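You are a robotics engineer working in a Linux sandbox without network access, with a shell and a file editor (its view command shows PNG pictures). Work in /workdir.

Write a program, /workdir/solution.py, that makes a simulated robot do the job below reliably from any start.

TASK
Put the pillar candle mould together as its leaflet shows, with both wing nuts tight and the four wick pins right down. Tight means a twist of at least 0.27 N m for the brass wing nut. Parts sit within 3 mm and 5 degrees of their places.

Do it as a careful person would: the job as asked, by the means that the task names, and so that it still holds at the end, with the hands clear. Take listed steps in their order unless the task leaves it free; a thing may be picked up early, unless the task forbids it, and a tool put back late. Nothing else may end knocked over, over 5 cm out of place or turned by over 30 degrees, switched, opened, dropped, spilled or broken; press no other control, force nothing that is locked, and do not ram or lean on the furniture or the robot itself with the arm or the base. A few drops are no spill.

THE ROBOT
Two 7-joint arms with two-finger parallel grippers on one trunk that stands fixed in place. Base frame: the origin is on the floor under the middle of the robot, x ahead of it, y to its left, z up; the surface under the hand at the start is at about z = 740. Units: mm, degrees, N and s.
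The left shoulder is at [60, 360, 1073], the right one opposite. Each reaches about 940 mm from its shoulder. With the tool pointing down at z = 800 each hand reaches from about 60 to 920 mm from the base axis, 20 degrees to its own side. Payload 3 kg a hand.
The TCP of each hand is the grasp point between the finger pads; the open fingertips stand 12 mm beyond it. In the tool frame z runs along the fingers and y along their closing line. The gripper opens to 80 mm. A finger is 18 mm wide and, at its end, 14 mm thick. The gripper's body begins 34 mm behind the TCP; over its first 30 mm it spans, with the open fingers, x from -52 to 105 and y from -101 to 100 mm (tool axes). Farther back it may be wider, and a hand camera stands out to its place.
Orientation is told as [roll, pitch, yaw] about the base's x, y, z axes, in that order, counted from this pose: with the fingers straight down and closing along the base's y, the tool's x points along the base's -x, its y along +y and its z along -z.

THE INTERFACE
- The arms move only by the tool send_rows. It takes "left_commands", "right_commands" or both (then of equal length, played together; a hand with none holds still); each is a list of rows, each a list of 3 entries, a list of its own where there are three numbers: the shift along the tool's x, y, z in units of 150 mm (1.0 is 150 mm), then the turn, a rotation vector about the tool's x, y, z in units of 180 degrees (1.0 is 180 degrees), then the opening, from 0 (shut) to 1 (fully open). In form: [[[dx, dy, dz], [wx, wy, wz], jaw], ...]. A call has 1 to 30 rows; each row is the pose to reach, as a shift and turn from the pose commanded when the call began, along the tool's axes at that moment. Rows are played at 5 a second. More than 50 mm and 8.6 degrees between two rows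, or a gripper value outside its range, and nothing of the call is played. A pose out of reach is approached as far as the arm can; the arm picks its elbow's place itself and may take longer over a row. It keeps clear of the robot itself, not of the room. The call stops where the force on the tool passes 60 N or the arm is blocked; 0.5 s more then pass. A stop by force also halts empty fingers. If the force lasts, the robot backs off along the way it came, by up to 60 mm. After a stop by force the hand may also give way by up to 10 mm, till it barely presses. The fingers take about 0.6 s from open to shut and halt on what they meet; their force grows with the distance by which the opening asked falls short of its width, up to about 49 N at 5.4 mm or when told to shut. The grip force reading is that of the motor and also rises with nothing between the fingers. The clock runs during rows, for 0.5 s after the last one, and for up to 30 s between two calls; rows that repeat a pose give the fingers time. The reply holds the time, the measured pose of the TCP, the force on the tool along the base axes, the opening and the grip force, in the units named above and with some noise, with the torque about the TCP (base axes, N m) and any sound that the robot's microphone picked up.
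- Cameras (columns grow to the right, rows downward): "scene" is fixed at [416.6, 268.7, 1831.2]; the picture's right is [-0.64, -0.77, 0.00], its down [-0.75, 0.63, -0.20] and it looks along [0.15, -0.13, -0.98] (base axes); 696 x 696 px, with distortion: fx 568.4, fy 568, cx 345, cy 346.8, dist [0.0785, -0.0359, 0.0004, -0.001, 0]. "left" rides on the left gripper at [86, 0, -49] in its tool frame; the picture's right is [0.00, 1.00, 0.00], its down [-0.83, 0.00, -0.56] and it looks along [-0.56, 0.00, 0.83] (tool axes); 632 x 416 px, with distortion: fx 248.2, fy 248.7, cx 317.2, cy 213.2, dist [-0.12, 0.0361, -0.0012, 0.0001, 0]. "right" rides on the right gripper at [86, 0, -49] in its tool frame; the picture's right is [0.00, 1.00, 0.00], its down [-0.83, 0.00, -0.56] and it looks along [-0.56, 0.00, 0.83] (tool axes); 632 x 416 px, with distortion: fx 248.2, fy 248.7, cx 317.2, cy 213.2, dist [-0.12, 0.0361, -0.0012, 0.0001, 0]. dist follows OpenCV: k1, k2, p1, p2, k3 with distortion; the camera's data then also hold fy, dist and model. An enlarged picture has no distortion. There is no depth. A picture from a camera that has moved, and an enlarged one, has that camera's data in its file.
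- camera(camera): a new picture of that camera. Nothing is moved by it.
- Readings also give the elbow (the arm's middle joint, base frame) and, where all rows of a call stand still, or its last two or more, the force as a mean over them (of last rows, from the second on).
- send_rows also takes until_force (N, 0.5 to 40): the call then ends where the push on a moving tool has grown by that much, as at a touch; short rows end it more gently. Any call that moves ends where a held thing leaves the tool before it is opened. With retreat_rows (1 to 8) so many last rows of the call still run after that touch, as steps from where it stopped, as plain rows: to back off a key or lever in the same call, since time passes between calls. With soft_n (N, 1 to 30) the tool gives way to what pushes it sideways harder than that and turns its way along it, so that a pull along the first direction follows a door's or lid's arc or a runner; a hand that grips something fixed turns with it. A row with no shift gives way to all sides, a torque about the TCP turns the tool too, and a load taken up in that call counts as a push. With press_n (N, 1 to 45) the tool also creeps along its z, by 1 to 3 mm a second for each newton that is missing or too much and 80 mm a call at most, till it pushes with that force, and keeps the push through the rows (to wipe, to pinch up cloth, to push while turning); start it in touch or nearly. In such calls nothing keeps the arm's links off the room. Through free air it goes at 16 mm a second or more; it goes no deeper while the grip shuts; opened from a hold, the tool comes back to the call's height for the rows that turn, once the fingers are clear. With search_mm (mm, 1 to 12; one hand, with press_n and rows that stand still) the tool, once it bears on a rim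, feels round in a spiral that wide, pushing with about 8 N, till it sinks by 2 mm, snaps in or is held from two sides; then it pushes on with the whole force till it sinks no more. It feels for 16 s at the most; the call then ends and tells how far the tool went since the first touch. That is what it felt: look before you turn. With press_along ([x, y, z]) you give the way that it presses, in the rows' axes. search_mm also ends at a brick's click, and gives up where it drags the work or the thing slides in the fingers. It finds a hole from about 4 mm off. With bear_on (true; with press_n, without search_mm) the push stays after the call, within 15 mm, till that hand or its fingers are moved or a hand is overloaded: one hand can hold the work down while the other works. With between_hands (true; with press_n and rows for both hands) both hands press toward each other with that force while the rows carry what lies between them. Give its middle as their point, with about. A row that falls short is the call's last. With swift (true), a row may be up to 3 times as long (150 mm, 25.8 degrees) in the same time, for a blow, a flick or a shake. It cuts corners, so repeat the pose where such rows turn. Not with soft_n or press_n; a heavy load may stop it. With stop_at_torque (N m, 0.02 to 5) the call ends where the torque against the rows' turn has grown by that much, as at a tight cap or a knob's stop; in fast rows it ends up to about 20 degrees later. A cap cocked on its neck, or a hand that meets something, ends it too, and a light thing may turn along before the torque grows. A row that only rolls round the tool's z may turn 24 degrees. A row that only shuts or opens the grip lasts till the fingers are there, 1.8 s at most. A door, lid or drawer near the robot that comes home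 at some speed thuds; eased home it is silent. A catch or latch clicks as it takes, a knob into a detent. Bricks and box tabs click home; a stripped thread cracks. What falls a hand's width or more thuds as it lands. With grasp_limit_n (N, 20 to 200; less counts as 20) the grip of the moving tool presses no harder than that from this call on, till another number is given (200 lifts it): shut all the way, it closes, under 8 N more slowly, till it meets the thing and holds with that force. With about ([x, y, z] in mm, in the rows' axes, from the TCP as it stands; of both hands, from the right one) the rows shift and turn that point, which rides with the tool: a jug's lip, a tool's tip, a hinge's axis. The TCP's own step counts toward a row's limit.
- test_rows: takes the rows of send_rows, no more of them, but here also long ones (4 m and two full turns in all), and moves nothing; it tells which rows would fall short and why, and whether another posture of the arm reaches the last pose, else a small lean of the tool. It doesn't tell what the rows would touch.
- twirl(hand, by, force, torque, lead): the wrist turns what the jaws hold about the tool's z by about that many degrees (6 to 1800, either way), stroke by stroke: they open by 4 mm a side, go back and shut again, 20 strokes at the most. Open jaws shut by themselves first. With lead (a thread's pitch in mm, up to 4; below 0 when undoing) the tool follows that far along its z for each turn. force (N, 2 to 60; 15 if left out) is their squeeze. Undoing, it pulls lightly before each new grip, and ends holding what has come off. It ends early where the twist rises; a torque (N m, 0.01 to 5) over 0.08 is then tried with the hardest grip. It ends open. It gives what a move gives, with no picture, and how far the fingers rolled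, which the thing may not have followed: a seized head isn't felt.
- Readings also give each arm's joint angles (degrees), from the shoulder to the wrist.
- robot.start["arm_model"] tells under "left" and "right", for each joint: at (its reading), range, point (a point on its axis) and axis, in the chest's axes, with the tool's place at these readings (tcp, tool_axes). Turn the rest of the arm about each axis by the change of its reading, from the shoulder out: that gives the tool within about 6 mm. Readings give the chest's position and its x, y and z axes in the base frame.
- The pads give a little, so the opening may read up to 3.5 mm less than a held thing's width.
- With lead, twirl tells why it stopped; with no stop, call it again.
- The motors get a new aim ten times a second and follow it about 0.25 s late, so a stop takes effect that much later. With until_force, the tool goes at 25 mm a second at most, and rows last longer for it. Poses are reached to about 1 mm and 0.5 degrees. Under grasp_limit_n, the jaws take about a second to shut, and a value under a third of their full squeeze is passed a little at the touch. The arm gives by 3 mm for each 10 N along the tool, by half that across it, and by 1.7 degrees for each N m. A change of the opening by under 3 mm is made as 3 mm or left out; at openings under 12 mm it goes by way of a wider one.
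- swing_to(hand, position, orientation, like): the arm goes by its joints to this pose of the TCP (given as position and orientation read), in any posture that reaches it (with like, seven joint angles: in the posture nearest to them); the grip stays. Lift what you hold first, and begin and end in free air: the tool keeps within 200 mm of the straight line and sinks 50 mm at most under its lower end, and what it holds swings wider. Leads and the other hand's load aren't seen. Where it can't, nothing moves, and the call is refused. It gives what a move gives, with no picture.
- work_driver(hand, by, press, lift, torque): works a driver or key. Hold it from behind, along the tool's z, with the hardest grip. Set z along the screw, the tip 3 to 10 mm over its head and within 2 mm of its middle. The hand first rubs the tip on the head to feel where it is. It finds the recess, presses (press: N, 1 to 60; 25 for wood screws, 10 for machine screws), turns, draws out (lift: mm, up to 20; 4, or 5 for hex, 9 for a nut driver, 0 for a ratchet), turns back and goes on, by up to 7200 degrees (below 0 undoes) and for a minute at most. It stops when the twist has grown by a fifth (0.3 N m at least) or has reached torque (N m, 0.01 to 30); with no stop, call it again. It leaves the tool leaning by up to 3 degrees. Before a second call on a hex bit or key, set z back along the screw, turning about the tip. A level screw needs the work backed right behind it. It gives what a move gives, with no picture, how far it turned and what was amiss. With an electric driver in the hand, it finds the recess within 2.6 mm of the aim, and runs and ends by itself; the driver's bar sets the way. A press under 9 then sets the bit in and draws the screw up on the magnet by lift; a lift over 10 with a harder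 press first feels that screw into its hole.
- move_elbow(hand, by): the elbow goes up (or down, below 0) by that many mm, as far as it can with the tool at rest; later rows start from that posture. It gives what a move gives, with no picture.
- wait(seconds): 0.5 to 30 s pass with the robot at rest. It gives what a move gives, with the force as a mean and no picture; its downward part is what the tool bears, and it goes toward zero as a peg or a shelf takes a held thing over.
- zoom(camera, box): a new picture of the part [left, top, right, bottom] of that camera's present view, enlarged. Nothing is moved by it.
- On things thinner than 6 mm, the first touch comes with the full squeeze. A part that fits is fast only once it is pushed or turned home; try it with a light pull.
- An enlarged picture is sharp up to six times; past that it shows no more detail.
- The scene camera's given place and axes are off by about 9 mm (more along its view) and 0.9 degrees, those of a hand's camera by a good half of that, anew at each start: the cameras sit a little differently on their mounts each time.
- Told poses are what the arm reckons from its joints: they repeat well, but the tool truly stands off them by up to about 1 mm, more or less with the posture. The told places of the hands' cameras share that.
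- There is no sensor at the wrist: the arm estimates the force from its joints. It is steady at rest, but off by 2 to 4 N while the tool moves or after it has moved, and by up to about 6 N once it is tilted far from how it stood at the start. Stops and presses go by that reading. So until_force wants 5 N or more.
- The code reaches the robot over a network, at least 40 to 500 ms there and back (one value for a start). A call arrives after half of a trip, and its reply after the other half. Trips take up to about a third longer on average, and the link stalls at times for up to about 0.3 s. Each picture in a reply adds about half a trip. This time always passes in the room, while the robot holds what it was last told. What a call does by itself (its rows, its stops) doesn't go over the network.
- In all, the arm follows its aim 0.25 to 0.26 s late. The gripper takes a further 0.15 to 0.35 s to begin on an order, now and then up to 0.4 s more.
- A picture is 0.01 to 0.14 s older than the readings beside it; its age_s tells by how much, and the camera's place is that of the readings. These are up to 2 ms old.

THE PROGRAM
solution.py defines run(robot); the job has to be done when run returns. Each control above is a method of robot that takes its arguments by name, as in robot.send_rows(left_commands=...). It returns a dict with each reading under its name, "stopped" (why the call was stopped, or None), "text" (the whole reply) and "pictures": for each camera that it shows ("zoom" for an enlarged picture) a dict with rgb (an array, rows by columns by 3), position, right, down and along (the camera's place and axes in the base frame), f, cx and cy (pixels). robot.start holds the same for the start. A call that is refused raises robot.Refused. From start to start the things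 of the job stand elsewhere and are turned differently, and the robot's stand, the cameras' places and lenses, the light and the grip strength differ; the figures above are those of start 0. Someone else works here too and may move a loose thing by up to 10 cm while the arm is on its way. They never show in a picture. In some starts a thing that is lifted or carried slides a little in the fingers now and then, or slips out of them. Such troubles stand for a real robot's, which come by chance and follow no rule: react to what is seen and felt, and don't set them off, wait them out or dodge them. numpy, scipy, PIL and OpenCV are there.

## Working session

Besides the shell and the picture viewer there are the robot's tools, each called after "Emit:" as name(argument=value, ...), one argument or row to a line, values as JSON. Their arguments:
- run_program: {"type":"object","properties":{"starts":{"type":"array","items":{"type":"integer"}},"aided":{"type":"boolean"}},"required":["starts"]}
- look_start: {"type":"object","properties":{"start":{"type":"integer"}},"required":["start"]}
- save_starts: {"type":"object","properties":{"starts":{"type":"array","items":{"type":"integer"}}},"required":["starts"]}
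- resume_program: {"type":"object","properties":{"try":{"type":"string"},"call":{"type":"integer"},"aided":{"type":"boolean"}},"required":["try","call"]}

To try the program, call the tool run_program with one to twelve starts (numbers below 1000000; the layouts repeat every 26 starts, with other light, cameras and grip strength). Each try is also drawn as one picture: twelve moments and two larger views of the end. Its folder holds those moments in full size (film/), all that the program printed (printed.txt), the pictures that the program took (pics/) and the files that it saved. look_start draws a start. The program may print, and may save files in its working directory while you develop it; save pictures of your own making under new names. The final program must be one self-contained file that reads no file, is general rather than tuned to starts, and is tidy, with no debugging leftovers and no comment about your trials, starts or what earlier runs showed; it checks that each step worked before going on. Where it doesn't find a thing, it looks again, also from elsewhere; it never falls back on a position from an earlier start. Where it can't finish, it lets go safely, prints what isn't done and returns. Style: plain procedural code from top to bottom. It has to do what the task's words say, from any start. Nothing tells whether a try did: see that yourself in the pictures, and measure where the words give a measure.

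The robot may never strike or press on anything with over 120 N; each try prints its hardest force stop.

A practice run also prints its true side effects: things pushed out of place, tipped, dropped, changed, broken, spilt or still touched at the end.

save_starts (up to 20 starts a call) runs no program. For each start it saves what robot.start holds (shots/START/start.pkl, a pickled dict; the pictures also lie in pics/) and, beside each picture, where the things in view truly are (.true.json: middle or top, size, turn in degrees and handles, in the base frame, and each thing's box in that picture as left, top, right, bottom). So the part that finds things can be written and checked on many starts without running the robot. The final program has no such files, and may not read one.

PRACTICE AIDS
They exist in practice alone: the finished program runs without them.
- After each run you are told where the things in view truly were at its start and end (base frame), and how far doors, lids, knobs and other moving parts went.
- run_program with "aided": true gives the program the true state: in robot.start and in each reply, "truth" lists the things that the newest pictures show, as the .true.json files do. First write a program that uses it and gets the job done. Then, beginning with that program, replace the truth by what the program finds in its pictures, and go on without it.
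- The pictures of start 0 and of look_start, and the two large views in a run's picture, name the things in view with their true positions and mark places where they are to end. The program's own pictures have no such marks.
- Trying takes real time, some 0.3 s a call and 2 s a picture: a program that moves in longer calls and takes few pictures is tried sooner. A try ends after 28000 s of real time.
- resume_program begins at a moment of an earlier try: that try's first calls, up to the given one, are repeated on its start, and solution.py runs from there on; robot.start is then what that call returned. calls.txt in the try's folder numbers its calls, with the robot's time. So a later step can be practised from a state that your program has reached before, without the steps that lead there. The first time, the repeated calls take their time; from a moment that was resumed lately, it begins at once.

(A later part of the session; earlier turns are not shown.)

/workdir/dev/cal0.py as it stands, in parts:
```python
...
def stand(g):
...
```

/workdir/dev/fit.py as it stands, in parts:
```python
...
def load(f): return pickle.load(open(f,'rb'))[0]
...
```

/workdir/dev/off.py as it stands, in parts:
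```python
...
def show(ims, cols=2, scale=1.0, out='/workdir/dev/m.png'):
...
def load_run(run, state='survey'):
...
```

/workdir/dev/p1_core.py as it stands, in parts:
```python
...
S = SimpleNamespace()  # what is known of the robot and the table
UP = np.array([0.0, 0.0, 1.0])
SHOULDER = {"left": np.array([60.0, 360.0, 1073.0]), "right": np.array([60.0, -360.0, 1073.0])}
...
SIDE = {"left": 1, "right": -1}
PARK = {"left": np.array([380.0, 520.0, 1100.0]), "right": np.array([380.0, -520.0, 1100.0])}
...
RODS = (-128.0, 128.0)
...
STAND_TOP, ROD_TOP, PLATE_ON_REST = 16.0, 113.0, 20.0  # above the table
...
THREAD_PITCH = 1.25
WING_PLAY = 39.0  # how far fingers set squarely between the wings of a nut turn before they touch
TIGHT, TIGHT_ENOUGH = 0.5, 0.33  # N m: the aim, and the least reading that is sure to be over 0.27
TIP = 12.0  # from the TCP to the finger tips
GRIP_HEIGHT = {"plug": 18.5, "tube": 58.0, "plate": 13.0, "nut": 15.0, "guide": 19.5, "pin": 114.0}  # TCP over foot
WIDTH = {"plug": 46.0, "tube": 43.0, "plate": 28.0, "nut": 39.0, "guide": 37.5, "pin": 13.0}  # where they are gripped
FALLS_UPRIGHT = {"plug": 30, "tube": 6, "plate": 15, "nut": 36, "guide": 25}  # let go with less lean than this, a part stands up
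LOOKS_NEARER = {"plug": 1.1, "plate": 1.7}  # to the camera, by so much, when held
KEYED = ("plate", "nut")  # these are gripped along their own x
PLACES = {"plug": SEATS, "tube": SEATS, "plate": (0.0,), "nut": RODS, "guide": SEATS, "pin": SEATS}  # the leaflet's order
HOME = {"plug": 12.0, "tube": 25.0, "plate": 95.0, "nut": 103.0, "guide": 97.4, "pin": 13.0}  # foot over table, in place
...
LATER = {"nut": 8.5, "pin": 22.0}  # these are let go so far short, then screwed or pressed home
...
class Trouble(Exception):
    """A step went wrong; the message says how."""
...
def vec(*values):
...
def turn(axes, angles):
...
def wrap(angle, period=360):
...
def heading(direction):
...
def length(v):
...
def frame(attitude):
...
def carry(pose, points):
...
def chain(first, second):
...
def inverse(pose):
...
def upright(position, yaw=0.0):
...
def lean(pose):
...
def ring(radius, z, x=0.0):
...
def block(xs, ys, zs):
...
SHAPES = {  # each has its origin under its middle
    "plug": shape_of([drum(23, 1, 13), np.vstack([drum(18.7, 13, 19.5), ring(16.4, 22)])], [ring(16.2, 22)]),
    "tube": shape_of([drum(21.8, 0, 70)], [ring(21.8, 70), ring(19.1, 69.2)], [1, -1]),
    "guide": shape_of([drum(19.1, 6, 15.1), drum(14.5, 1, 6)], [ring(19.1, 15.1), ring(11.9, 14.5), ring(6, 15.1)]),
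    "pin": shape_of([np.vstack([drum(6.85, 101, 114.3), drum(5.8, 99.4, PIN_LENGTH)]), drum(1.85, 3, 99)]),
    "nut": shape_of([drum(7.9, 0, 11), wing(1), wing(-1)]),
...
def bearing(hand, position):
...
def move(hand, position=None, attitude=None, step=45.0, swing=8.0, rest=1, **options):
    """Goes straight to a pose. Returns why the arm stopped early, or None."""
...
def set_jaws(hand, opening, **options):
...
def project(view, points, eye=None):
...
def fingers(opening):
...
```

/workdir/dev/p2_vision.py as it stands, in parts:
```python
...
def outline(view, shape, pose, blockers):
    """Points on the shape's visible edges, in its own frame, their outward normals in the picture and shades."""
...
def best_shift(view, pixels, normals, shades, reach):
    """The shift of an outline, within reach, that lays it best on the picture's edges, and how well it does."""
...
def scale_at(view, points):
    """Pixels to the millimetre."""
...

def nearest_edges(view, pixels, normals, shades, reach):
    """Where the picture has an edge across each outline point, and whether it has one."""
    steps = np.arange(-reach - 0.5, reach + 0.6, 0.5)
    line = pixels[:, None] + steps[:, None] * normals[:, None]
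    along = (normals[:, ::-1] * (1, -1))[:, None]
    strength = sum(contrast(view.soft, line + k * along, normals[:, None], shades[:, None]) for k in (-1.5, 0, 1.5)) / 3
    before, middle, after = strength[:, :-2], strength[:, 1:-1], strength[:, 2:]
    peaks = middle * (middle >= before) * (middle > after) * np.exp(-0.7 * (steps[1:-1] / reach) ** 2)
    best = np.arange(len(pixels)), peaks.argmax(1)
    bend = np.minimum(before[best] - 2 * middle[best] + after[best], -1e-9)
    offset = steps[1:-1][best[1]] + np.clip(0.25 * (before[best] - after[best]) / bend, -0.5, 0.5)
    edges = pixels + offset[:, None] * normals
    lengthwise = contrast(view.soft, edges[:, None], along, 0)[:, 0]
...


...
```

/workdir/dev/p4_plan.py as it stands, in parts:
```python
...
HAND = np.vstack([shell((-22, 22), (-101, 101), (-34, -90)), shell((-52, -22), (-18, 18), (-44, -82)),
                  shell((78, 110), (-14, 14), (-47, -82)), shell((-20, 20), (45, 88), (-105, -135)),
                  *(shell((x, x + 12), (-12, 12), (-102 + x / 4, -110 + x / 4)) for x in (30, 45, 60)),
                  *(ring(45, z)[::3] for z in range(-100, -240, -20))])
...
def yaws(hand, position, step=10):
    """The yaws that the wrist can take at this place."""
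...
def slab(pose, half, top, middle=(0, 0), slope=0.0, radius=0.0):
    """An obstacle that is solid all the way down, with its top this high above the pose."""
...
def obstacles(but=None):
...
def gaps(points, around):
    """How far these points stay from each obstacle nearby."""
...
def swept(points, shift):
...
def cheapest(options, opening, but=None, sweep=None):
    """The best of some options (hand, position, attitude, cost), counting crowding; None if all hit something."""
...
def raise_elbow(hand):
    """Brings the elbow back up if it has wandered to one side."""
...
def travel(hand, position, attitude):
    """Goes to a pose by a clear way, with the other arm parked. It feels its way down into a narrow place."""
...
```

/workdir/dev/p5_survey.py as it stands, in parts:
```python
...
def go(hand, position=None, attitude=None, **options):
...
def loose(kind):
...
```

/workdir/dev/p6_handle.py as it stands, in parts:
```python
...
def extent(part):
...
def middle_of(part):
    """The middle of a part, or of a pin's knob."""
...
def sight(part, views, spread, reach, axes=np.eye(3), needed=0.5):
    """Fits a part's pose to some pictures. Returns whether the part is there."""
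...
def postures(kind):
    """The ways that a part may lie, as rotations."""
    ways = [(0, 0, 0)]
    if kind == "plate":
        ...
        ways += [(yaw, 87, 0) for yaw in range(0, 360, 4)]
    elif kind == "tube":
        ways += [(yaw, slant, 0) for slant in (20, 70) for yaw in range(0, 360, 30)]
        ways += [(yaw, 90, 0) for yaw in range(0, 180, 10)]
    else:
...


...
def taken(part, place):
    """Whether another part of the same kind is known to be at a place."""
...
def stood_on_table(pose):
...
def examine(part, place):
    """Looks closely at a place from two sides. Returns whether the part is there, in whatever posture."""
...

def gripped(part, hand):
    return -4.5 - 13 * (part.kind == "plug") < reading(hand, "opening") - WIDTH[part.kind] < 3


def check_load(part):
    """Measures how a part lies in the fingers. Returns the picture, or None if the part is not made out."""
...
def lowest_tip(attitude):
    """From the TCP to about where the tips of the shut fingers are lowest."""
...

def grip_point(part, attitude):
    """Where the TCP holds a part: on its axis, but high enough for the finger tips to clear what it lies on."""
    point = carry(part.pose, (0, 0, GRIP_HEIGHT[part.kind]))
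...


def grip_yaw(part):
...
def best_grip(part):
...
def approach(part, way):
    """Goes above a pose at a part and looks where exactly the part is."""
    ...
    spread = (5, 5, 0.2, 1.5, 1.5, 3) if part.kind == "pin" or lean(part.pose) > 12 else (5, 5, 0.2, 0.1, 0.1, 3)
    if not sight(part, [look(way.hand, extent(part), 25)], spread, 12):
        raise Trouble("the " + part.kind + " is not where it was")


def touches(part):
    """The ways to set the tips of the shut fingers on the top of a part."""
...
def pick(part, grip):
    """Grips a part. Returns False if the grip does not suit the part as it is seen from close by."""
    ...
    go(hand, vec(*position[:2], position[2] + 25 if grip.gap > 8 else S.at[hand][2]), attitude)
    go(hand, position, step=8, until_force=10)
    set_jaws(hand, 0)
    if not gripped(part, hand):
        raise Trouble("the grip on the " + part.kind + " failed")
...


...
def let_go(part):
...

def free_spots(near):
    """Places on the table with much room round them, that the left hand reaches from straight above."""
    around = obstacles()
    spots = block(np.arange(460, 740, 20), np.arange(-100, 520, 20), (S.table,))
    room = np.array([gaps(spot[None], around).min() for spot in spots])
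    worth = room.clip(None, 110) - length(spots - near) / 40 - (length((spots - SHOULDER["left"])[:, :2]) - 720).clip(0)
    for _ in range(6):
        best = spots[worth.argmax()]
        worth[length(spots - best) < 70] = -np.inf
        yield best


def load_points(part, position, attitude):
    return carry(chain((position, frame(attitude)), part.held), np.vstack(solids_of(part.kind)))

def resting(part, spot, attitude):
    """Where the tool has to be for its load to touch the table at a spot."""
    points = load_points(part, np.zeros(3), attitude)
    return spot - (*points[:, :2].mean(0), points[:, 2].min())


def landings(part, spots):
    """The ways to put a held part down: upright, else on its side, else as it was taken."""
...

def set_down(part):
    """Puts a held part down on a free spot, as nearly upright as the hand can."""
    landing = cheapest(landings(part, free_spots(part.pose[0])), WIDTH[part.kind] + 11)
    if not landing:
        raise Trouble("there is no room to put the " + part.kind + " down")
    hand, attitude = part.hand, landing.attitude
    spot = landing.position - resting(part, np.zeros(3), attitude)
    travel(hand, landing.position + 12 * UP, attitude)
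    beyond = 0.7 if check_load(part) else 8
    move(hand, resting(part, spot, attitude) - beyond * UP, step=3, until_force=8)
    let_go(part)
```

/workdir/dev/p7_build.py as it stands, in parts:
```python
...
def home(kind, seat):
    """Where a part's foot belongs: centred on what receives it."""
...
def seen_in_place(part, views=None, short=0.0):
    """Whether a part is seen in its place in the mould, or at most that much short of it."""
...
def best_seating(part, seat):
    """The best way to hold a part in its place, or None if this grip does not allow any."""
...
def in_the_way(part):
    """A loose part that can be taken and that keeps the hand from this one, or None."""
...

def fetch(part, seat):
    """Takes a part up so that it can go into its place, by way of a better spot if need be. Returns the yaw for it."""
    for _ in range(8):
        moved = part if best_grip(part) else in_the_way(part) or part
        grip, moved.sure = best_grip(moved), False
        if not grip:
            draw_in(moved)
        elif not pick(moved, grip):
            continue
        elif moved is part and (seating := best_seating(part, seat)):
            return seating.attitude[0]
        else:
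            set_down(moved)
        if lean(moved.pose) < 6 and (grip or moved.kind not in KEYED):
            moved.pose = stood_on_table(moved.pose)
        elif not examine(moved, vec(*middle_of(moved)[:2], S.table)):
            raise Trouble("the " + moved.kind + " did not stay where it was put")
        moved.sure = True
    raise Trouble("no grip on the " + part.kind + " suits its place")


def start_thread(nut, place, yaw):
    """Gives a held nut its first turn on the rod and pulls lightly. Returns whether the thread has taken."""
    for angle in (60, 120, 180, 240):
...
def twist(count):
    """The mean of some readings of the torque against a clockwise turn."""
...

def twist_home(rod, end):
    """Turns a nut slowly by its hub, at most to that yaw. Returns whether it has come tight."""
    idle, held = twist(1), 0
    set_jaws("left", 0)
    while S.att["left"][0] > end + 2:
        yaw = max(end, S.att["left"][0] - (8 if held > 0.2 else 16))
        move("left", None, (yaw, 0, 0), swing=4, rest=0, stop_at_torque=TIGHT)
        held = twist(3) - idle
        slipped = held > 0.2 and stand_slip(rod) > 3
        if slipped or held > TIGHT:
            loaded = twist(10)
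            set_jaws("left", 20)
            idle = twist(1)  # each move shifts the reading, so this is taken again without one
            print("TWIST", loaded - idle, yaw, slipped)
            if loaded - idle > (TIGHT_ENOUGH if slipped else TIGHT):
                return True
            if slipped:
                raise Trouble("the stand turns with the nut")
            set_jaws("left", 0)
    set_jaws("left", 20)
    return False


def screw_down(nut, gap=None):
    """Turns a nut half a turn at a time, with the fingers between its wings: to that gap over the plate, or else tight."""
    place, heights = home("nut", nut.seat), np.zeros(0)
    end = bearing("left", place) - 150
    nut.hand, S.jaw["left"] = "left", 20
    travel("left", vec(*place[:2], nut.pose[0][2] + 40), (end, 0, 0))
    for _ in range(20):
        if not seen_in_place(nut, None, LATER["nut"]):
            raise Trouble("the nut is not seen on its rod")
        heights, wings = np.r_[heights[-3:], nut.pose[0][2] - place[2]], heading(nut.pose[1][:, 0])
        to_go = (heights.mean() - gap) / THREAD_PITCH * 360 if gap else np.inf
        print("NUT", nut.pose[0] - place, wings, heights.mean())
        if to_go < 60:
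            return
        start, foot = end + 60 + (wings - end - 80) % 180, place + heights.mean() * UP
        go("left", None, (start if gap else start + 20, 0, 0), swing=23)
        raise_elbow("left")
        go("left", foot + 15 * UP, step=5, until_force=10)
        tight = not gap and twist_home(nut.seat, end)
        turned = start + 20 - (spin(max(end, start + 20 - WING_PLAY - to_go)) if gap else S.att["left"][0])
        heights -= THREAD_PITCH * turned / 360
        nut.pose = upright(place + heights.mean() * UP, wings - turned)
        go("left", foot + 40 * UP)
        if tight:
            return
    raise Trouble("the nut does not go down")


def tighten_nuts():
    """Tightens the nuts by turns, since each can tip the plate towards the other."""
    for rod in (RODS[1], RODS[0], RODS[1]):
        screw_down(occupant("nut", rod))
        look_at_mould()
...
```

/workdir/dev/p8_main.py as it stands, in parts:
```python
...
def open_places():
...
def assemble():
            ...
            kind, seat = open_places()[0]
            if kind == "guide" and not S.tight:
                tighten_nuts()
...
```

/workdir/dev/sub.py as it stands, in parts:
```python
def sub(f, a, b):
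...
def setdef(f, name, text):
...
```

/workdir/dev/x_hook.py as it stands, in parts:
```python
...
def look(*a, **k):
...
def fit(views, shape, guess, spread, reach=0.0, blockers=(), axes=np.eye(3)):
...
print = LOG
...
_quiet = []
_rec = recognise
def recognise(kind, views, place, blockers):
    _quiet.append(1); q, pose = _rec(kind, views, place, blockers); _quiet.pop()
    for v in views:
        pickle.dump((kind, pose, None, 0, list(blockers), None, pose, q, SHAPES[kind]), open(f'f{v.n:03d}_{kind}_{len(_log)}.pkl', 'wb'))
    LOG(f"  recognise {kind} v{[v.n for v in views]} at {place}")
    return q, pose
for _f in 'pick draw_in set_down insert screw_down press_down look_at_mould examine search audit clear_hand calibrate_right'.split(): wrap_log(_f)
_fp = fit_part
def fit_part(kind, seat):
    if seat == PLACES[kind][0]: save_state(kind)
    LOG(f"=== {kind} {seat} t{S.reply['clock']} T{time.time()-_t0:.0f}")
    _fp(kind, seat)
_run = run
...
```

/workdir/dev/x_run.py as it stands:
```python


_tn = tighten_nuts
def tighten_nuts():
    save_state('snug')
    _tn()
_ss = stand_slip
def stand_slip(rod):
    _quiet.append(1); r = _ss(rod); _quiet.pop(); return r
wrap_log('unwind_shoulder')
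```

```bash
cd /workdir/dev; grep -n -E "SLIP|STATE snug|screw_down|fit (nut|stand)" ../runs/041_start6/log.txt | sed -n '/STATE snug/,$p' | sed 's/  */ /g; s/\([0-9]\.[0-9][0-9]\)[0-9]*/\1/g' | cut -c1-90 | head -50
```

```text
796:STATE snug t1290.4
797:screw_down nut@[616.6 3.42 837.41]
801: fit nut v133 q0.85 n57 d[-0.94 -0.22 -0.12] r[-0.04 -0.03 -0.21]
823: fit nut v134 q0.79 n50 d[-1.08 -0.09 -0.29] r[-0.01 0.06 0.68]
869: fit nut v135 q0.42 n27 d[-1.22 -0.06 -0.39] r[ 0.04 -0.02 4.32]
870: fit nut v135 q0.89 n50 d[-1.17 -0.15 -0.23] r[ 0.17 -0.04 5.74]
944:SLIP -1.08 1.0
957:SLIP 0.19 0.8
976:SLIP 0.30 0.76
981:SLIP 0.55 0.76
986:SLIP 0.46 0.76
1001:SLIP 0.54 0.69
1004:SLIP 0.59 0.71
1023:SLIP -1.29 0.5
1028:SLIP -2.34 0.51
1031:SLIP -3.64 0.5
1046:SLIP 1.96 0.41
1049:SLIP 1.57 0.41
1056:SLIP -3.68 0.37
1067:SLIP 2.24 0.33
1074:SLIP 2.01 0.39
1077:SLIP 1.93 0.36
1084:SLIP 0.24 0.41
1089:SLIP 0.01 0.37
1092:SLIP 0.75 0.41
1127:SLIP -0.39 0.40
1130:SLIP 1.04 0.38
1135:SLIP 0.90 0.44
1144:SLIP 1.06 0.36
1157:SLIP 0.42 0.48
1172:SLIP 0.36 0.46
1181:SLIP 2.89 0.36
1186:SLIP 1.40 0.35
1189:SLIP 10.82 0.34
1208: fit stand v164 q0.32 n80 d[-1.55 -0.59 -0. ] r[0. 0. 0.58]
1223: fit stand v171 q0.98 n160 d[ 1.44 2.5 -0.02] r[ 0. -0. 0.21]
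1224: fit stand v171 q0.96 n149 d[ 0.2 0.04 -0.02] r[-0. -0. -0.]
1225: fit nut v171 q0.87 n64 d[-0.18 0.52 1.57] r[ 0.02 -0.05 4.52]
1226: fit nut v171 q0.36 n31 d[-0.5 -0.35 0.52] r[-0. -0.05 15.22]
1227: fit nut v171 q0.36 n27 d[ 0.04 -0.31 0.89] r[ 0.06 0.02 -0.27]
1228: fit nut v171 q0.38 n32 d[-0.02 -0.23 1.09] r[ 0.02 0.04 -0.22]
1229: fit nut v171 q0.43 n34 d[ 0.17 -0.96 0.44] r[ 0.09 0.01 -4.01]
1230: fit nut v171 q0.50 n46 d[ 0.87 -2.04 -1.48] r[ 0.09 0. 10.65]
1231: fit nut v171 q0.84 n60 d[-0.33 -0.23 0.77] r[0.02 0.01 8.2 ]
1232:STATE snug t2422.6
1233:screw_down nut@[597.85 3.59 836.77]
1236: fit nut v173 q0.87 n53 d[-1.19 -0. -0.71] r[-0.1 -0.05 1.12]
1264:SLIP 0.63 0.73
1267:SLIP 0.61 0.68
1272:SLIP 0.56 0.69
```

```bash
cd /workdir/dev; cat > t30.py <<'E'
exec(open('/workdir/dev/off.py').read())
V=load_run('041_start6','snug')
ims=[]
for i in (136,140,145,150,156,163):
    v=V(i)[0]; ims.append(v.rgb)
show(ims,3,0.6)
E
python3 t30.py
```

```text
(no output)
```

View /workdir/dev/m.png

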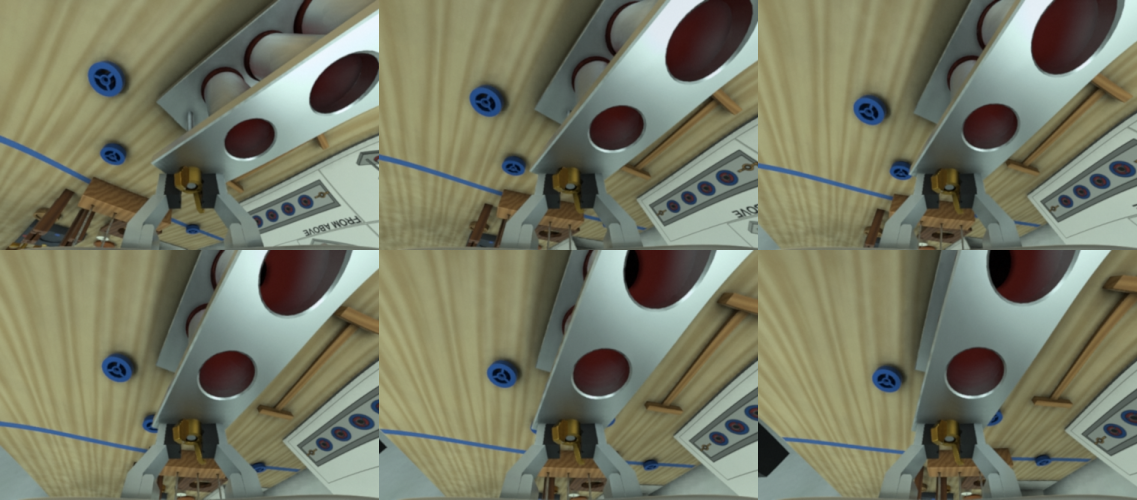

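```bash
cd /workdir/dev; cat > t30.py <<'E'
exec(open('/workdir/dev/off.py').read())
import time
V=load_run('041_start6','snug')
rod=RODS[1]
def slip(view):
    def votes(angle):
        pose = chain(upright([*view.tool[0][:2], S.table + HOME["plate"]], heading(S.stand[1][:, 0]) - angle), upright((-rod, 0, 0)))
        edge, normals, shades = outline(view, SHAPES["plate"], pose, ())
        return best_shift(view, project(view, carry(pose, edge)), normals, shades, 8)[1] if len(edge) >= 10 else 0
    A=np.arange(-6,25); v=np.array([votes(a) for a in A]); return int(A[v.argmax()]), round(float(v.max()),2), round(float(np.median(v)),2)
t=time.time()
print([slip(V(i)[0]) for i in list(range(136,164))+list(range(174,200))], time.time()-t)
E
python3 t30.py
```

```text
[(-6, 0.39, 0.16), (-6, 0.35, 0.15), (-6, 0.34, 0.16), (-6, 0.34, 0.16), (-6, 0.36, 0.16), (-6, 0.4, 0.16), (-6, 0.4, 0.15), (-6, 0.43, 0.15), (-6, 0.43, 0.15), (-6, 0.43, 0.15), (-5, 0.4, 0.15), (-5, 0.4, 0.15), (-5, 0.41, 0.15), (-5, 0.42, 0.14), (-5, 0.41, 0.14), (-5, 0.4, 0.14), (-5, 0.4, 0.14), (-4, 0.39, 0.14), (-4, 0.4, 0.14), (-4, 0.4, 0.14), (-4, 0.4, 0.14), (-4, 0.4, 0.14), (-3, 0.4, 0.14), (-3, 0.42, 0.14), (-3, 0.42, 0.14), (-3, 0.42, 0.14), (-3, 0.42, 0.14), (-3, 0.41, 0.14), (-2, 0.41, 0.14), (-2, 0.42, 0.14), (-2, 0.42, 0.14), (-2, 0.42, 0.14), (-2, 0.42, 0.14), (-2, 0.41, 0.14), (-2, 0.4, 0.14), (-2, 0.4, 0.14), (-1, 0.39, 0.15), (-1, 0.4, 0.15), (-1, 0.41, 0.14), (-1, 0.42, 0.14), (-1, 0.43, 0.14), (-1, 0.43, 0.14), (-1, 0.42, 0.15), (-1, 0.41, 0.15), (0, 0.42, 0.15), (0, 0.42, 0.15), (0, 0.43, 0.15), (0, 0.43, 0.15), (0, 0.43, 0.15), (0, 0.42, 0.15), (0, 0.42, 0.15), (0, 0.41, 0.15), (0, 0.41, 0.15), (0, 0.42, 0.15)] 7.1600706577301025
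```

```bash
cd /workdir/dev; mkdir -p bak7; cp p*.py bak7/; cat > e1.py <<'E'
from sub import *
sub('p1_core.py','WING_PLAY = 39.0  # how far fingers set squarely between the wings of a nut turn before they touch\nTIGHT, TIGHT_ENOUGH = 0.5, 0.33',
 'NUT_OPENING, WING_PLAY = 26.0, 48.0  # fingers set squarely beside the wings of a nut turn so far before they touch\nTIGHT, TIGHT_ENOUGH = 0.45, 0.33')
sub('p1_core.py','{"plug": 30, "tube": 6, "plate": 15, "nut": 36, "guide": 25}','{"plug": 48, "tube": 12, "plate": 15, "nut": 36, "guide": 48, "pin": 0}')
sub('p2_vision.py','def nearest_edges(','''def support(views, shape, pose, blockers, reach):
    """How well the pictures' edges bear out a shape within reach of a pose."""
    votes = 0
    for view in views:
        edge, normals, shades = outline(view, shape, pose, blockers)
        if len(edge) >= 10:
            edge = carry(pose, edge)
            votes += best_shift(view, project(view, edge), normals, shades, reach * scale_at(view, edge))[1]
    return votes


def nearest_edges(''')
setdef('p6_handle.py','recognise','''
def recognise(kind, views, place, blockers):
    """The pose in which a part lying on a place explains the pictures best, as (quality, pose)."""
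    shape, guesses = SHAPES[kind], []
    for axes in postures(kind):
        trial = SimpleNamespace(kind=kind, pose=(np.zeros(3), axes))
        guesses.append((place - (*middle_of(trial)[:2], extent(trial)[:, 2].min()), axes))
    guesses.sort(key=lambda pose: -support(views, shape, pose, blockers, 12))
    fits = [fit(views, shape, pose, (8, 8, 4, 8, 8, 8), 12, blockers) for pose in guesses[:8]]
    pose, quality, _ = max(fits, key=lambda result: result[1])
    return quality, pose
''')
sub('p6_handle.py','def gripped(','''def confirm(part):
    """Looks how a part has come to lie where it was put."""
    if not examine(part, vec(*middle_of(part)[:2], S.table)):
        raise Trouble("the " + part.kind + " did not stay where it was put")
    part.sure = True


def gripped(''')
setdef('p6_handle.py','grip_point','''
def floor_under(part):
    return S.table if part.kind == "plate" else max(extent(part)[:, 2].min(), S.table)


def grip_point(part, attitude):
    """Where the TCP holds a part: on its axis, but high enough for the hand to clear what it lies on."""
    point, upward = carry(part.pose, (0, 0, GRIP_HEIGHT[part.kind])), frame(attitude)[2]
    if part.kind == "nut" and lean(part.pose) > 45:  # one wing tip may lie on the table
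        point -= lowest_tip(attitude) * (1, 1, 0)
    return vec(*point[:2], max(point[2], floor_under(part) + 0.8 + abs(upward) @ (9, 0, TIP)))
''')
setdef('p6_handle.py','grips','''
def tilt_cost(part, yaw, tilt):
    """How ill a tilt suits a grip. A lying part is best taken so that tilting the tool can stand it up."""
    slant, axes = lean(part.pose), part.pose[1]
    if slant <= 12:
        return abs(tilt) / 10 + 4 * (tilt != 0)
    if slant > 168:
        return min(abs(tilt - 52), abs(tilt + 30))
    if part.kind == "nut" and abs(tilt) > 25 and abs(axes[2, 0]) > 0.14:  # the pads' corners would miss the lower wing
        return np.inf
    towards = np.cos(np.radians(yaw - heading(axes[:, 2])))
    least_lean = slant - towards * tilt - (55 if towards < 0 else 45 if part.kind in ("tube", "pin") else 30)
    if least_lean > FALLS_UPRIGHT[part.kind]:
        return abs(tilt) / 10 + 25
    return abs(tilt) / 10 + max(least_lean, 0) / 4 + 10 * (part.kind == "nut" and abs(tilt) > 20)


def grips(part, hand):
    """The ways to grip a part."""
    slant, choices, tilts = lean(part.pose), yaws(hand, part.pose[0]), [*range(-50, 51, 10), 52]
    if part.kind in KEYED or 12 < slant < 168:
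        choices, tilts = grip_yaw(part) + np.arange(-360, 361, 180), range(-50, 56, 5)
    for yaw in choices:
        for tilt in tilts:
            position, cost = grip_point(part, (yaw, tilt, 0)), tilt_cost(part, yaw, tilt) + 60 * (hand == "right")
            if cost < np.inf:
                yield hand, position, (yaw, tilt, 0), cost
            if slant <= 12 and abs(tilt) >= 20 and part.kind in ("plug", "tube", "guide"):  # the very tips reach farther
                yield hand, position + 7 * np.sign(tilt) * turn("z", yaw)[:, 0], (yaw, tilt, 0), cost + 15
''')
sub('p6_handle.py','but high enough for the hand to clear','but high enough for the finger tips to clear')
setdef('p6_handle.py','pinches','''
def pushes(part, shift):
    """The ways to set the shut fingers down about 10 mm behind a part, to push it in this direction."""
    ahead, middle = shift / length(shift), middle_of(part)
    behind = middle + (((extent(part) - middle) @ ahead).min() - 22) * ahead
    for hand in SIDE:
        for attitude in block(heading(shift) + np.arange(-360, 361, 90), (0, 15, -15, 25, -25, 45), (0, 15, -15)):
            position = vec(*behind[:2], floor_under(part) + 2.5) - lowest_tip(attitude)
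            yield hand, position, attitude, abs(attitude[1]) / 10 + abs(attitude[2]) / 3 + 10 * (hand == "right")
''')
setdef('p6_handle.py','draw_in','''
def helpful_shifts(part):
    """The clear ways along the table to places where a part can be gripped, the best first."""
    pose, around, found = part.pose, obstacles(part), []
    for distance in (40, 80, 130, 200):
        for shift in ring(distance, 0)[::3] @ S.stand[1].T if len(found) < 8 else ():
            part.pose = pose[0] + shift, pose[1]
            on_table = carry(inverse(S.bench), part.pose[0])[1] < S.bench_width - 30 and part.pose[0][0] > 420
            grip = on_table and gaps(swept(extent(part) + 2 * UP, -0.8 * shift), around).min() > 1 and best_grip(part)
            found += [(grip.cost + distance / 10, shift)] if grip else []
    part.pose = pose
    return [shift for _, shift in sorted(found, key=lambda entry: entry[0])]


def draw_in(part):
    """Slides a part that cannot be gripped where it lies to a place where it can: from behind, or else by its top."""
    shifts = helpful_shifts(part)
    for pushing, shift in [(pushing, shift) for pushing in (True, False) for shift in shifts]:
        stroke = shift * (1 + 10 * pushing / length(shift))
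        way = cheapest(pushes(part, shift) if pushing else touches(part), 0, part, stroke)
        if way and (not pushing or cheapest([(way.hand, way.position, way.attitude, 0)], 0)):
            break
    else:
        raise Trouble("there is no room to grip the " + part.kind)
    hand, offset, S.jaw[way.hand] = way.hand, way.position - part.pose[0], 60
    approach(part, way)
    position = part.pose[0] + offset
    if not cheapest([(hand, position, way.attitude, 0)], 0, part):
        return
    set_jaws(hand, 0)
    go(hand, vec(*position[:2], S.at[hand][2]))
    part.sure = False
    move(hand, position - (0 if pushing else 15) * UP, step=3, until_force=7)
    if S.at[hand][2] > position[2] + 4:
        raise Trouble("the fingers do not get down to the " + part.kind)
    if not pushing:
        go(hand, S.at[hand] - 1.5 * UP)
    part.pose = part.pose[0] + shift, part.pose[1]
    go(hand, vec(*position[:2], S.at[hand][2]) + stroke, step=5, until_force=25)
    go(hand, S.at[hand] + 50 * UP)
    confirm(part)
''')
sub('p6_handle.py','''    if not sight(part, [look(way.hand, extent(part), 25)], spread, 12):
''','''    part.sure = sight(part, [look(way.hand, extent(part), 25)], spread, 12)
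    if not part.sure:
''')
sub('p6_handle.py','''    go(hand, position, step=8, until_force=10)
    set_jaws(hand, 0)
''','''    part.sure = False
    go(hand, position, step=8, until_force=10)
    set_jaws(hand, 0, grasp_limit_n=20 if part.kind == "nut" and lean(part.pose) > 45 else 200)
''')
setdef('p6_handle.py','free_spots','''
def free_spots(near):
    """Places on the table with much room round them, that the left hand reaches from straight above."""
    around = obstacles()
    tall = np.vstack([around[around[:, 7] > S.table + 30], slab(S.stand, (148, 37), ROD_TOP)])
    spots = block(np.arange(460, 740, 20), np.arange(-100, 520, 20), (S.table,))
    room = np.array([min(gaps(spot[None], around).min() + 45, gaps(spot[None], tall).min(), 115) for spot in spots])
    worth = room - length(spots - near) / 40 - (length((spots - SHOULDER["left"])[:, :2]) - 720).clip(0)
    for _ in range(6):
        best = spots[worth.argmax()]
        yield best, (115 - worth.max()) / 10
        worth[length(spots - best) < 70] = -np.inf
''')
setdef('p6_handle.py','resting','''
def resting(part, spot, attitude):
    """Where the tool has to be for its load to touch the table at a spot."""
    points = load_points(part, np.zeros(3), attitude)
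    return spot - (*points[:, :2].mean(0), points[:, 2].min())
''')
setdef('p6_handle.py','landings','''
def landings(part):
    """The ways to put a held part down: upright, else on its side, else as it was taken."""
    x, _, z = part.held[1][:, 2]
    erect, hand, around = heading((-z, x)), part.hand, obstacles()
    for spot, crowding in free_spots(part.pose[0]):
        again = {}
        for tilt in {S.att[hand][1].round(), *range(-55, 66, 5), erect if abs(erect) < 55 else 0}:
            slant = abs(wrap(tilt - erect))
            if slant < FALLS_UPRIGHT[part.kind]:
                cost = slant
            elif 78 < slant < 101 or abs(slant - lean(part.pose)) < 3:
                cost = 100 + abs(slant - 87) + 3 * max(slant - 92, 0)
            else:
                continue
            drop = max(S.table + 1.5 - resting(part, spot, (0, tilt, 0))[2] - (HAND @ frame((0, tilt, 0))[2]).min(), 0)
            for yaw in yaws(hand, spot, 15) if drop < (9 if lean(part.pose) > 135 else 1) else ():
                attitude, extra = (yaw, tilt, 0), crowding + drop
                position = resting(part, spot, attitude) + drop * UP
                if cost >= 100:  # it has to be taken up again as it will lie
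                    top = round(heading(frame(attitude) @ part.held[1][:, 2]) / 15) * 15
                    if top not in again:
                        again[top] = regrip_cost(part.kind, spot, top)
                    extra += again[top]
                if gaps(load_points(part, position, attitude), around).min() > 10:
                    yield hand, position, attitude, cost + extra
''')
sub('p6_handle.py','def landings(','''def regrip_cost(kind, spot, top):
    """How awkward it is to stand up a part that lies at a spot with its top to that heading."""
    yaw, tilt = (top, 50) if kind in ("tube", "pin") else (top + 180, -15)
    ways = [[("left", spot + 17 * UP, (wrap(yaw + off + 60) - 60, tilt, 0), 0)] for off in (-15, 15)]
    return sum(getattr(cheapest(way, WIDTH[kind] + 13), "cost", 50) for way in ways)


def landings(''')
setdef('p6_handle.py','set_down','''
def set_down(part):
    """Puts a held part down on a free spot, as nearly upright as the hand can."""
    landing = cheapest(landings(part), WIDTH[part.kind] + 11)
    if not landing:
        raise Trouble("there is no room to put the " + part.kind + " down")
    hand, attitude = part.hand, landing.attitude
    spot = landing.position - resting(part, np.zeros(3), attitude)
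    travel(hand, landing.position + 12 * UP, attitude)
    beyond = 0.7 if check_load(part) else 8
    move(hand, resting(part, spot, attitude) - beyond * UP, step=3, until_force=8)
    let_go(part)
    if lean(part.pose) < 6:
        part.pose, part.sure = stood_on_table(part.pose), True
    else:
        confirm(part)
''')
setdef('p7_build.py','fetch','''
def fetch(part, seat):
    """Takes a part up so that it can go into its place, by way of a better spot if need be. Returns the yaw for it."""
    for _ in range(8):
        moved = part if best_grip(part) else in_the_way(part) or part
        grip = best_grip(moved)
        if not grip:
            draw_in(moved)
        elif pick(moved, grip):
            seating = moved is part and best_seating(part, seat)
            if seating:
                return seating.attitude[0]
            set_down(moved)
    raise Trouble("no grip on the " + part.kind + " suits its place")


def stand_nuts_up():
    """Stands lying nuts up on free spots while the mould is still too low to be in the way."""
    for nut in loose("nut"):
        grip = lean(nut.pose) > 45 and best_grip(nut)
        if grip and grip.cost < 50 and pick(nut, grip):
            set_down(nut)
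''')
setdef('p7_build.py','spin','')
setdef('p7_build.py','stand_slip','''
def stand_slip(rod):
    """By how many degrees the mould is seen to have turned clockwise about the rod between the fingers."""
    view = look("left")

    def votes(angle):
        pivot = upright([*view.tool[0][:2], S.table + HOME["plate"]], heading(S.stand[1][:, 0]) - angle)
        return support([view], SHAPES["plate"], chain(pivot, upright((-rod, 0, 0))), (), 3)
    print("SLIP", max(range(-9, 30), key=votes), 1)
    return max(range(-9, 30), key=votes)
''')
setdef('p7_build.py','twist_home','''
def twist_home(rod, end):
    """Pushes a nut slowly round by its wings, at most to that yaw. Returns whether it has come tight."""
    idle, held = twist(1), 0
    for _ in range(30):
        if S.att["left"][0] < end + 2:
            break
        yaw = max(end, S.att["left"][0] - (8 if held > 0.15 else 16))
        stopped = move("left", None, (yaw, 0, 0), swing=4, rest=0, stop_at_torque=0.9)
        held = twist(3) - idle
        slipped = (stopped or held > 0.15) and stand_slip(rod) > 3
        if slipped or held > TIGHT:
            loaded = twist(10)
            set_jaws("left", NUT_OPENING + 8)
            idle = twist(2)  # each move shifts the reading, so this is taken again without one
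            print("TWIST", loaded - idle, yaw, slipped)
            if loaded - idle > (TIGHT_ENOUGH if slipped else TIGHT):
                return True
            if slipped:
                raise Trouble("the stand turns with the nut")
            set_jaws("left", NUT_OPENING)
    return False
''')
setdef('p7_build.py','screw_down','''
def screw_down(nut, gap=None):
    """Turns a nut half a turn at a time, with the fingers beside its wings: to that gap over the plate, or else tight."""
    place, heights = home("nut", nut.seat), np.zeros(0)
    end = bearing("left", place) - 150
    nut.hand, S.jaw["left"] = "left", NUT_OPENING
    travel("left", vec(*place[:2], nut.pose[0][2] + 40), (end, 0, 0))
    for _ in range(20 if gap else 8):
        if not seen_in_place(nut, None, LATER["nut"]):
            raise Trouble("the nut is not seen on its rod")
        heights, wings = np.r_[heights[-3:], nut.pose[0][2] - place[2]], heading(nut.pose[1][:, 0])
        to_go = (heights.mean() - gap) / THREAD_PITCH * 360 if gap else np.inf
        print("NUT", nut.pose[0] - place, wings, heights.mean())
        if to_go < 60:
            return
        touch, foot = end + 40 + (wings - WING_PLAY - end - 40) % 180, place + heights.mean() * UP
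        go("left", None, (touch + 24, 0, 0), swing=23)
        raise_elbow("left")
        go("left", foot + 17 * UP, step=5, until_force=10)
        tight = not gap and twist_home(nut.seat, end)
        if gap:
            move("left", None, (max(end, touch - to_go), 0, 0), swing=23, stop_at_torque=0.45)
        yaw = S.att["left"][0]
        if move("left", None, (yaw + 8, 0, 0), rest=0):  # the arm may take this for losing a load, and stop once
            go("left", None, (yaw + 8, 0, 0), rest=0)
        heights -= THREAD_PITCH * (touch - yaw) / 360
        nut.pose = upright(place + heights.mean() * UP, yaw + WING_PLAY)
        go("left", foot + 40 * UP)
        if tight:
            return
    raise Trouble("the nut does not go down")
''')
sub('p8_main.py','''            if kind == "guide" and''','''            if kind == "tube":
                stand_nuts_up()
            if kind == "guide" and''')
E
python3 e1.py; ./mk.sh x_hook.py x_run.py; cat plan.py
```

```text
# offline dry run of the planner over the saved surveys
exec(open('/workdir/dev/off.py').read())
import sys,time
def check(hand,position,attitude):
    bad=''
    for p,a in route(hand,vec(*position),vec(*attitude)):
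        st=length(wrist_place(hand,p,frame(a))-SHOULDER[hand])
        if st>718: bad=f' !{st:.0f}'
    S.at[hand],S.att[hand]=vec(*position),vec(*attitude)
    return bad
for s in [int(a) for a in sys.argv[1:]] or list(range(1,16))+[26]:
    for k,v in pickle.load(open(f'/workdir/dev/st{s}.pkl','rb')).items(): setattr(S,k,v)
    S.at={h:PARK[h].copy() for h in SIDE}; S.att={h:vec(0,0,0) for h in SIDE}; out=[]; t=time.time()
    for kind,seat in open_places():
        part=min(loose(kind),key=lambda c:getattr(best_grip(c),'cost',np.inf)); g=best_grip(part); note=''
        if not g:
            class X(Exception): pass
            def approach(part,way): raise X(way)
            try: draw_in(part)
            except X as e:
                way=e.args[0]; tb=e.__traceback__.tb_next.tb_frame.f_locals; part.pose=(part.pose[0]+tb['shift'],part.pose[1]); g=best_grip(part)
                out.append(f"DRAW {way.hand[0]}{way.attitude.round()} gap{way.gap:.0f} st{stretch(way.hand,way.position,way.attitude):.0f} by{tb['shift'][:2].round()} {time.time()-t:.0f}s")
            except Trouble: pass
        if kind!='nut':
          if not g: note='NOGRIP'
          else:
            S.jaw[g.hand]=WIDTH[kind]+13
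            note=check(g.hand,hover(g),g.attitude); S.at[g.hand]=g.position
            part.hand,part.held=g.hand,chain(inverse((g.position,frame(g.attitude))),part.pose)
            w=best_seating(part,seat)
            if not w:
                l=cheapest(landings(part,free_spots(part.pose[0])),WIDTH[kind]+11)
                note+=f' relay{l.position[:2].round()}c{l.cost:.0f}'+check(g.hand,l.position+12*UP,l.attitude) if l and kind not in('plate','pin') else ' NOSEAT'
            else:
                note+=check(g.hand,w.position+(ENTRY[kind]+12-20*(kind=='pin'))*UP,w.attitude)+(f' seat{w.cost:.0f}' if w.cost>{'plate':40,'guide':20}.get(kind,15) else '')
            if note or g.cost>12: note=f'{g.hand[0]}{g.attitude[:2].round()}c{g.cost:.0f}'+note
            S.at['right'],S.att['right']=PARK['right'].copy(),vec(0,0,0)
        if note: out.append(f'{kind}{part.pose[0][:2].round()}{note}')
        part.held,part.seat,part.done=None,seat,True; part.pose=home(kind,seat),S.stand[1]
    print(s,'; '.join(out).replace('.','').replace('  ',' ').replace('[ ','['))
```

```bash
cd /workdir/dev; cat > mc.py <<'E'
# offline Monte Carlo of the recovery planner: mc.py seed count kinds...
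exec(open('/workdir/dev/off.py').read())
import sys,time
rng=np.random.default_rng(int(sys.argv[1]))
class X(Exception): pass
def approach(part,way): raise X(way)
def lay(part,xy,axes):
    part.pose=(np.zeros(3),axes); part.pose=(vec(*xy,S.table)-(*middle_of(part)[:2],extent(part)[:,2].min()),axes)
def scene(s,kind,n):
    for k,v in pickle.load(open(f'/workdir/dev/st{s}.pkl','rb')).items(): setattr(S,k,v)
    S.at={h:PARK[h].copy() for h in SIDE}; S.att={h:vec(0,0,0) for h in SIDE}; S.tight=False
    for k,seat in open_places():
        part=loose(k)[rng.integers(len(loose(k)))]
        if k==kind and seat==PLACES[k][n]: return part,seat
        part.seat,part.done=seat,True; part.pose=home(k,seat),S.stand[1]
def recover(part,seat):
    out=[]
    for _ in range(8):
        moved=part if best_grip(part) else in_the_way(part) or part
        g=best_grip(moved)
        if not g:
            try: draw_in(moved)
            except X as e:
                way=e.args[0]; tb=e.__traceback__.tb_next.tb_frame.f_locals; part.pose=(part.pose[0]+tb['shift'],part.pose[1])
                out.append(f"{'push' if tb['pushing'] else 'drag'}{length(tb['shift']):.0f}{way.hand[0]}"); continue
            except Trouble: return out+['NOROOM']
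        moved.hand,moved.held=g.hand,chain(inverse((g.position,frame(g.attitude))),moved.pose); S.att[g.hand]=g.attitude
        out.append(f"{'' if moved is part else moved.kind}{g.hand[0]}{g.attitude[1]:.0f}c{g.cost:.0f}")
        if moved is part and best_seating(part,seat): return out+['ok']
        l=cheapest(landings(moved),WIDTH[moved.kind]+11)
        if not l: return out+['NOLAND']
        moved.pose=chain((l.position,frame(l.attitude)),moved.held); moved.held=None; a=lean(moved.pose); out.append(f">{a:.0f}")
        xy=middle_of(moved)[:2]; top=heading(moved.pose[1][:,2])
        if a<FALLS_UPRIGHT[moved.kind]+5: lay(moved,xy,turn('z',heading(moved.pose[1][:,0])))
        elif a<105: lay(moved,xy,turn('ZYZ',(top,87 if moved.kind=='pin' else 90,71)))
    return out+['LOOP']
if __name__=='__main__':
  for kind in sys.argv[3:]:
    for i in range(int(sys.argv[2])):
        s=int(rng.choice(list(range(1,16))+[26])); part,seat=scene(s,kind,rng.integers(len(PLACES[kind]))); p0=part.pose[0]; part.hand='left'
        while True:
            xy=(p0+rng.choice([0,rng.uniform()])*(home(kind,seat)-p0))[:2]+rng.normal(0,55,2)
            sl={'plug':[90,180],'guide':[90,180,180],'tube':[90],'nut':[90],'pin':[87],'plate':[0]}[kind]; sl=rng.choice(sl)
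            lay(part,xy,turn('ZYZ',(rng.uniform(0,360),sl,rng.choice([71,109]))))
            if gaps(extent(part),obstacles(part)).min()>0 and carry(inverse(S.bench), part.pose[0])[1] < S.bench_width - 20: break
        t=time.time(); rel=carry(inverse(S.stand),middle_of(part))[:2]
        print(kind,i,s,sl,xy.round().astype(int),rel.round().astype(int),' '.join(recover(part,seat)),f'{time.time()-t:.0f}s',flush=True)
E
(timeout 550 python3 mc.py 1 14 plug tube guide > mc1.txt 2>&1 &); timeout 550 python3 mc.py 2 16 nut pin plate > mc2.txt 2>&1; cat mc1.txt mc2.txt
```

```text
plug 0 8 90 [860 500] [-380  130] drag80l l-30c4 >5 l0c0 ok 2s
plug 1 11 90 [522 253] [ -71 -164] l-20c6 >15 l0c0 ok 1s
plug 2 26 90 [748 386] [-261   37] l-30c4 >5 l0c0 ok 1s
plug 3 2 90 [496 276] [-100 -140] l-15c13 >20 l0c0 ok 1s
plug 4 5 90 [626 491] [-239   25] l-15c7 >20 l0c0 ok 1s
plug 5 5 180 [559 569] [-320  -39] l-30c0 >90 l-15c7 >20 l0c0 ok 2s
plug 6 11 90 [554 185] [  -1 -136] l-20c10 >15 l0c0 ok 1s
plug 7 1 180 [668 291] [-226    3] l-20c10 >95 l-15c7 >20 l0c0 ok 2s
plug 8 7 90 [582 243] [-110  -73] l-25c7 >10 l0c0 ok 1s
plug 9 2 180 [756 451] [-266  125] l-30c24 >90 l-15c7 >20 l0c0 ok 2s
plug 10 2 90 [338 302] [-131 -298] l-30c5 >5 l0c0 ok 1s
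plug 11 15 90 [636 380] [-235  -10] l35c72 >85 l-30c4 >5 l0c0 ok 2s
plug 12 6 180 [393  16] [ 114 -224] l52c0 >93 l-20c6 >15 l0c0 ok 2s
plug 13 12 180 [624 503] [-192   16] l-30c3 >90 l-20c6 >15 l0c0 ok 2s
tube 0 26 90 [954 457] [-364  229] drag200l l35c7 >5 l0c0 ok 2s
tube 1 2 90 [527 274] [ -97 -110] l0c25 >85 l45c5 >0 l0c0 ok 1s
tube 2 12 90 [751 473] [-138  135] drag80l l35c12 >5 l0c0 ok 2s
tube 3 8 90 [590 390] [-248 -130] l-30c5 >0 l0c0 ok 1s
tube 4 26 90 [576 237] [ -86 -108] tubel0c0 >0 r45c114 >85 l40c20 >0 l0c0 ok 2s
tube 5 3 90 [984 394] [-252  269] NOROOM 1s
tube 6 10 90 [739 325] [-182   72] l20c34 >85 l35c6 >5 l0c0 ok 1s
tube 7 7 90 [452 325] [-185 -208] l45c5 >0 l0c0 ok 1s
tube 8 4 90 [494 258] [-156 -218] l0c25 >85 l45c5 >0 l0c0 ok 1s
tube 9 1 90 [657 329] [-264  -11] l15c27 >85 l-30c4 >0 l0c0 ok 1s
tube 10 7 90 [519 378] [-241 -144] l0c25 >85 l45c5 >0 l0c0 ok 1s
tube 11 15 90 [731 306] [-163   87] push80l l20c29 >85 l45c5 >0 l0c0 ok 3s
tube 12 2 90 [569 357] [-179  -65] l-15c34 >85 l45c5 >0 l0c0 ok 1s
tube 13 11 90 [592 455] [-269  -83] l-30c5 >0 l0c0 ok 1s
guide 0 13 180 [ 579 -264] [361 -73] l-30c0 >90 l-25c5 >10 l0c0 ok 2s
guide 1 1 90 [766 -94] [150 129] drag200l r15c73 >45 l0c0 ok 6s
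guide 2 15 90 [ 539 -179] [327 -92] l-30c5 >5 l0c0 ok 1s
guide 3 10 90 [ 479 -230] [ 373 -188] l-20c6 >15 l0c0 ok 1s
guide 4 15 90 [538  39] [110 -99] l-20c6 >15 l0c0 ok 1s
guide 5 8 180 [554  54] [  90 -138] l-30c0 >90 l-20c6 >15 l0c0 ok 2s
guide 6 8 90 [511 -12] [ 160 -174] l-30c5 >5 l0c0 ok 1s
guide 7 11 90 [616  60] [126 -81] push80l l-5c55 >85 l-25c5 >10 l0c0 ok 6s
guide 8 1 90 [463 209] [-129 -196] l-30c5 >5 l0c0 ok 1s
guide 9 5 90 [643  38] [215  26] drag130l l-25c5 >10 l0c0 ok 16s
guide 10 15 180 [503  62] [  87 -134] l52c1 >93 l-25c6 >10 l0c0 ok 2s
guide 11 5 180 [537 121] [127 -77] l52c9 >93 l-20c7 >15 l0c0 ok 2s
guide 12 7 90 [ 529 -172] [ 308 -102] l25c11 >35 l0c0 ok 1s
guide 13 3 180 [595  53] [135 -74] l52c7 >93 l-25c6 >10 l0c0 ok 2s
nut 0 14 90 [619 234] [-41 -55] drag80r l-15c7 >25 l0c0 ok 10s
nut 1 7 90 [445 146] [  -5 -204] l25c22 >35 l0c0 ok 1s
nut 2 26 90 [541 244] [ -87 -144] guidel0c0 >0 l-20c6 >20 l0c0 ok 1s
nut 3 14 90 [594 266] [-72 -82] push80l l0c25 >85 l-20c6 >20 l0c0 ok 3s
nut 4 8 90 [555 215] [ -70 -150] l-20c6 >20 l0c0 ok 1s
nut 5 15 90 [582 273] [-126  -61] push80l l-20c6 >20 l0c0 ok 2s
nut 6 13 90 [403 349] [-265 -195] l5c26 >85 l-15c7 >25 l0c0 ok 1s
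nut 7 15 90 [730  37] [105  94] l-5c10 >35 l0c0 ok 1s
nut 8 13 90 [433  44] [  42 -191] l-20c7 >20 l0c0 ok 1s
nut 9 8 90 [479 180] [ -29 -223] l-10c8 >30 l0c0 ok 1s
nut 10 5 90 [403 178] [  66 -209] l-15c7 >25 l0c0 ok 1s
nut 11 13 90 [492 314] [-222 -109] l-20c6 >20 l0c0 ok 1s
nut 12 9 90 [387 -36] [ 224 -241] l-20c7 >20 l0c0 ok 1s
nut 13 26 90 [534 219] [ -61 -147] l-20c6 >20 l0c0 ok 1s
nut 14 6 90 [518 238] [-107  -97] push40l l-20c6 >20 l0c0 ok 1s
nut 15 11 90 [512 228] [ -47 -176] l-10c50 >85 l-20c6 >20 l0c0 ok 1s
pin 0 5 87 [638 -95] [347  16] drag200l r-10c91 ok 9s
pin 1 5 87 [620  63] [188   4] l15c57 ok 0s
pin 2 4 87 [ 737 -215] [263 109] drag80r r0c86 ok 8s
pin 3 6 87 [ 869 -172] [305 251] drag200r l0c27 ok 3s
pin 4 6 87 [660 -39] [171  42] l-15c47 ok 0s
pin 5 13 87 [770   6] [109 141] push40l r0c117 >87 l45c5 ok 1s
pin 6 8 87 [632 180] [-42 -70] l-30c31 >87 l45c5 ok 1s
pin 7 8 87 [659 -78] [212 -21] r-5c94 >87 l45c5 ok 1s
pin 8 5 87 [572  13] [237 -46] l-10c30 >87 l45c5 ok 1s
pin 9 26 87 [570 -43] [192 -68] push80r l0c25 >87 l45c5 ok 2s
pin 10 11 87 [930 -92] [296 225] NOROOM 2s
pin 11 15 87 [ 652 -113] [257  20] push40l l-20c47 >87 l45c5 ok 2s
pin 12 26 87 [ 589 -165] [309 -30] push130l l-5c33 >87 l45c5 ok 2s
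pin 13 15 87 [786  55] [ 86 149] NOROOM 1s
pin 14 10 87 [ 588 -238] [381 -79] push80r l45c5 ok 2s
pin 15 1 87 [ 759 -127] [184 124] r10c87 ok 0s
plate 0 7 0 [587 210] [-78 -67] l-25c7 ok 0s
plate 1 4 0 [731 240] [-183   17] l-20c7 ok 0s
plate 2 3 0 [651 366] [-183  -58] l0c0 ok 0s
plate 3 26 0 [724 -21] [145  79] l0c6 ok 0s
plate 4 14 0 [663 392] [-201  -22] l0c0 ok 0s
plate 5 2 0 [537 163] [  14 -104] l0c0 ok 0s
plate 6 2 0 [516 154] [  22 -125] l0c0 ok 0s
plate 7 1 0 [759 308] [-251   92] l0c2 ok 0s
plate 8 2 0 [521 108] [  69 -121] l0c0 ok 0s
plate 9 12 0 [591 530] [-225  -11] l0c0 ok 0s
plate 10 8 0 [737 363] [-234   19] l0c0 ok 0s
plate 11 11 0 [757 239] [-45  70] l-15c8 ok 0s
plate 12 5 0 [611 461] [-209   10] l0c0 ok 0s
plate 13 13 0 [545 100] [ -5 -74] l-15c6 ok 0s
plate 14 12 0 [507 418] [-130 -115] l0c0 ok 0s
plate 15 12 0 [560 466] [-167  -54] l0c5 ok 0s
```

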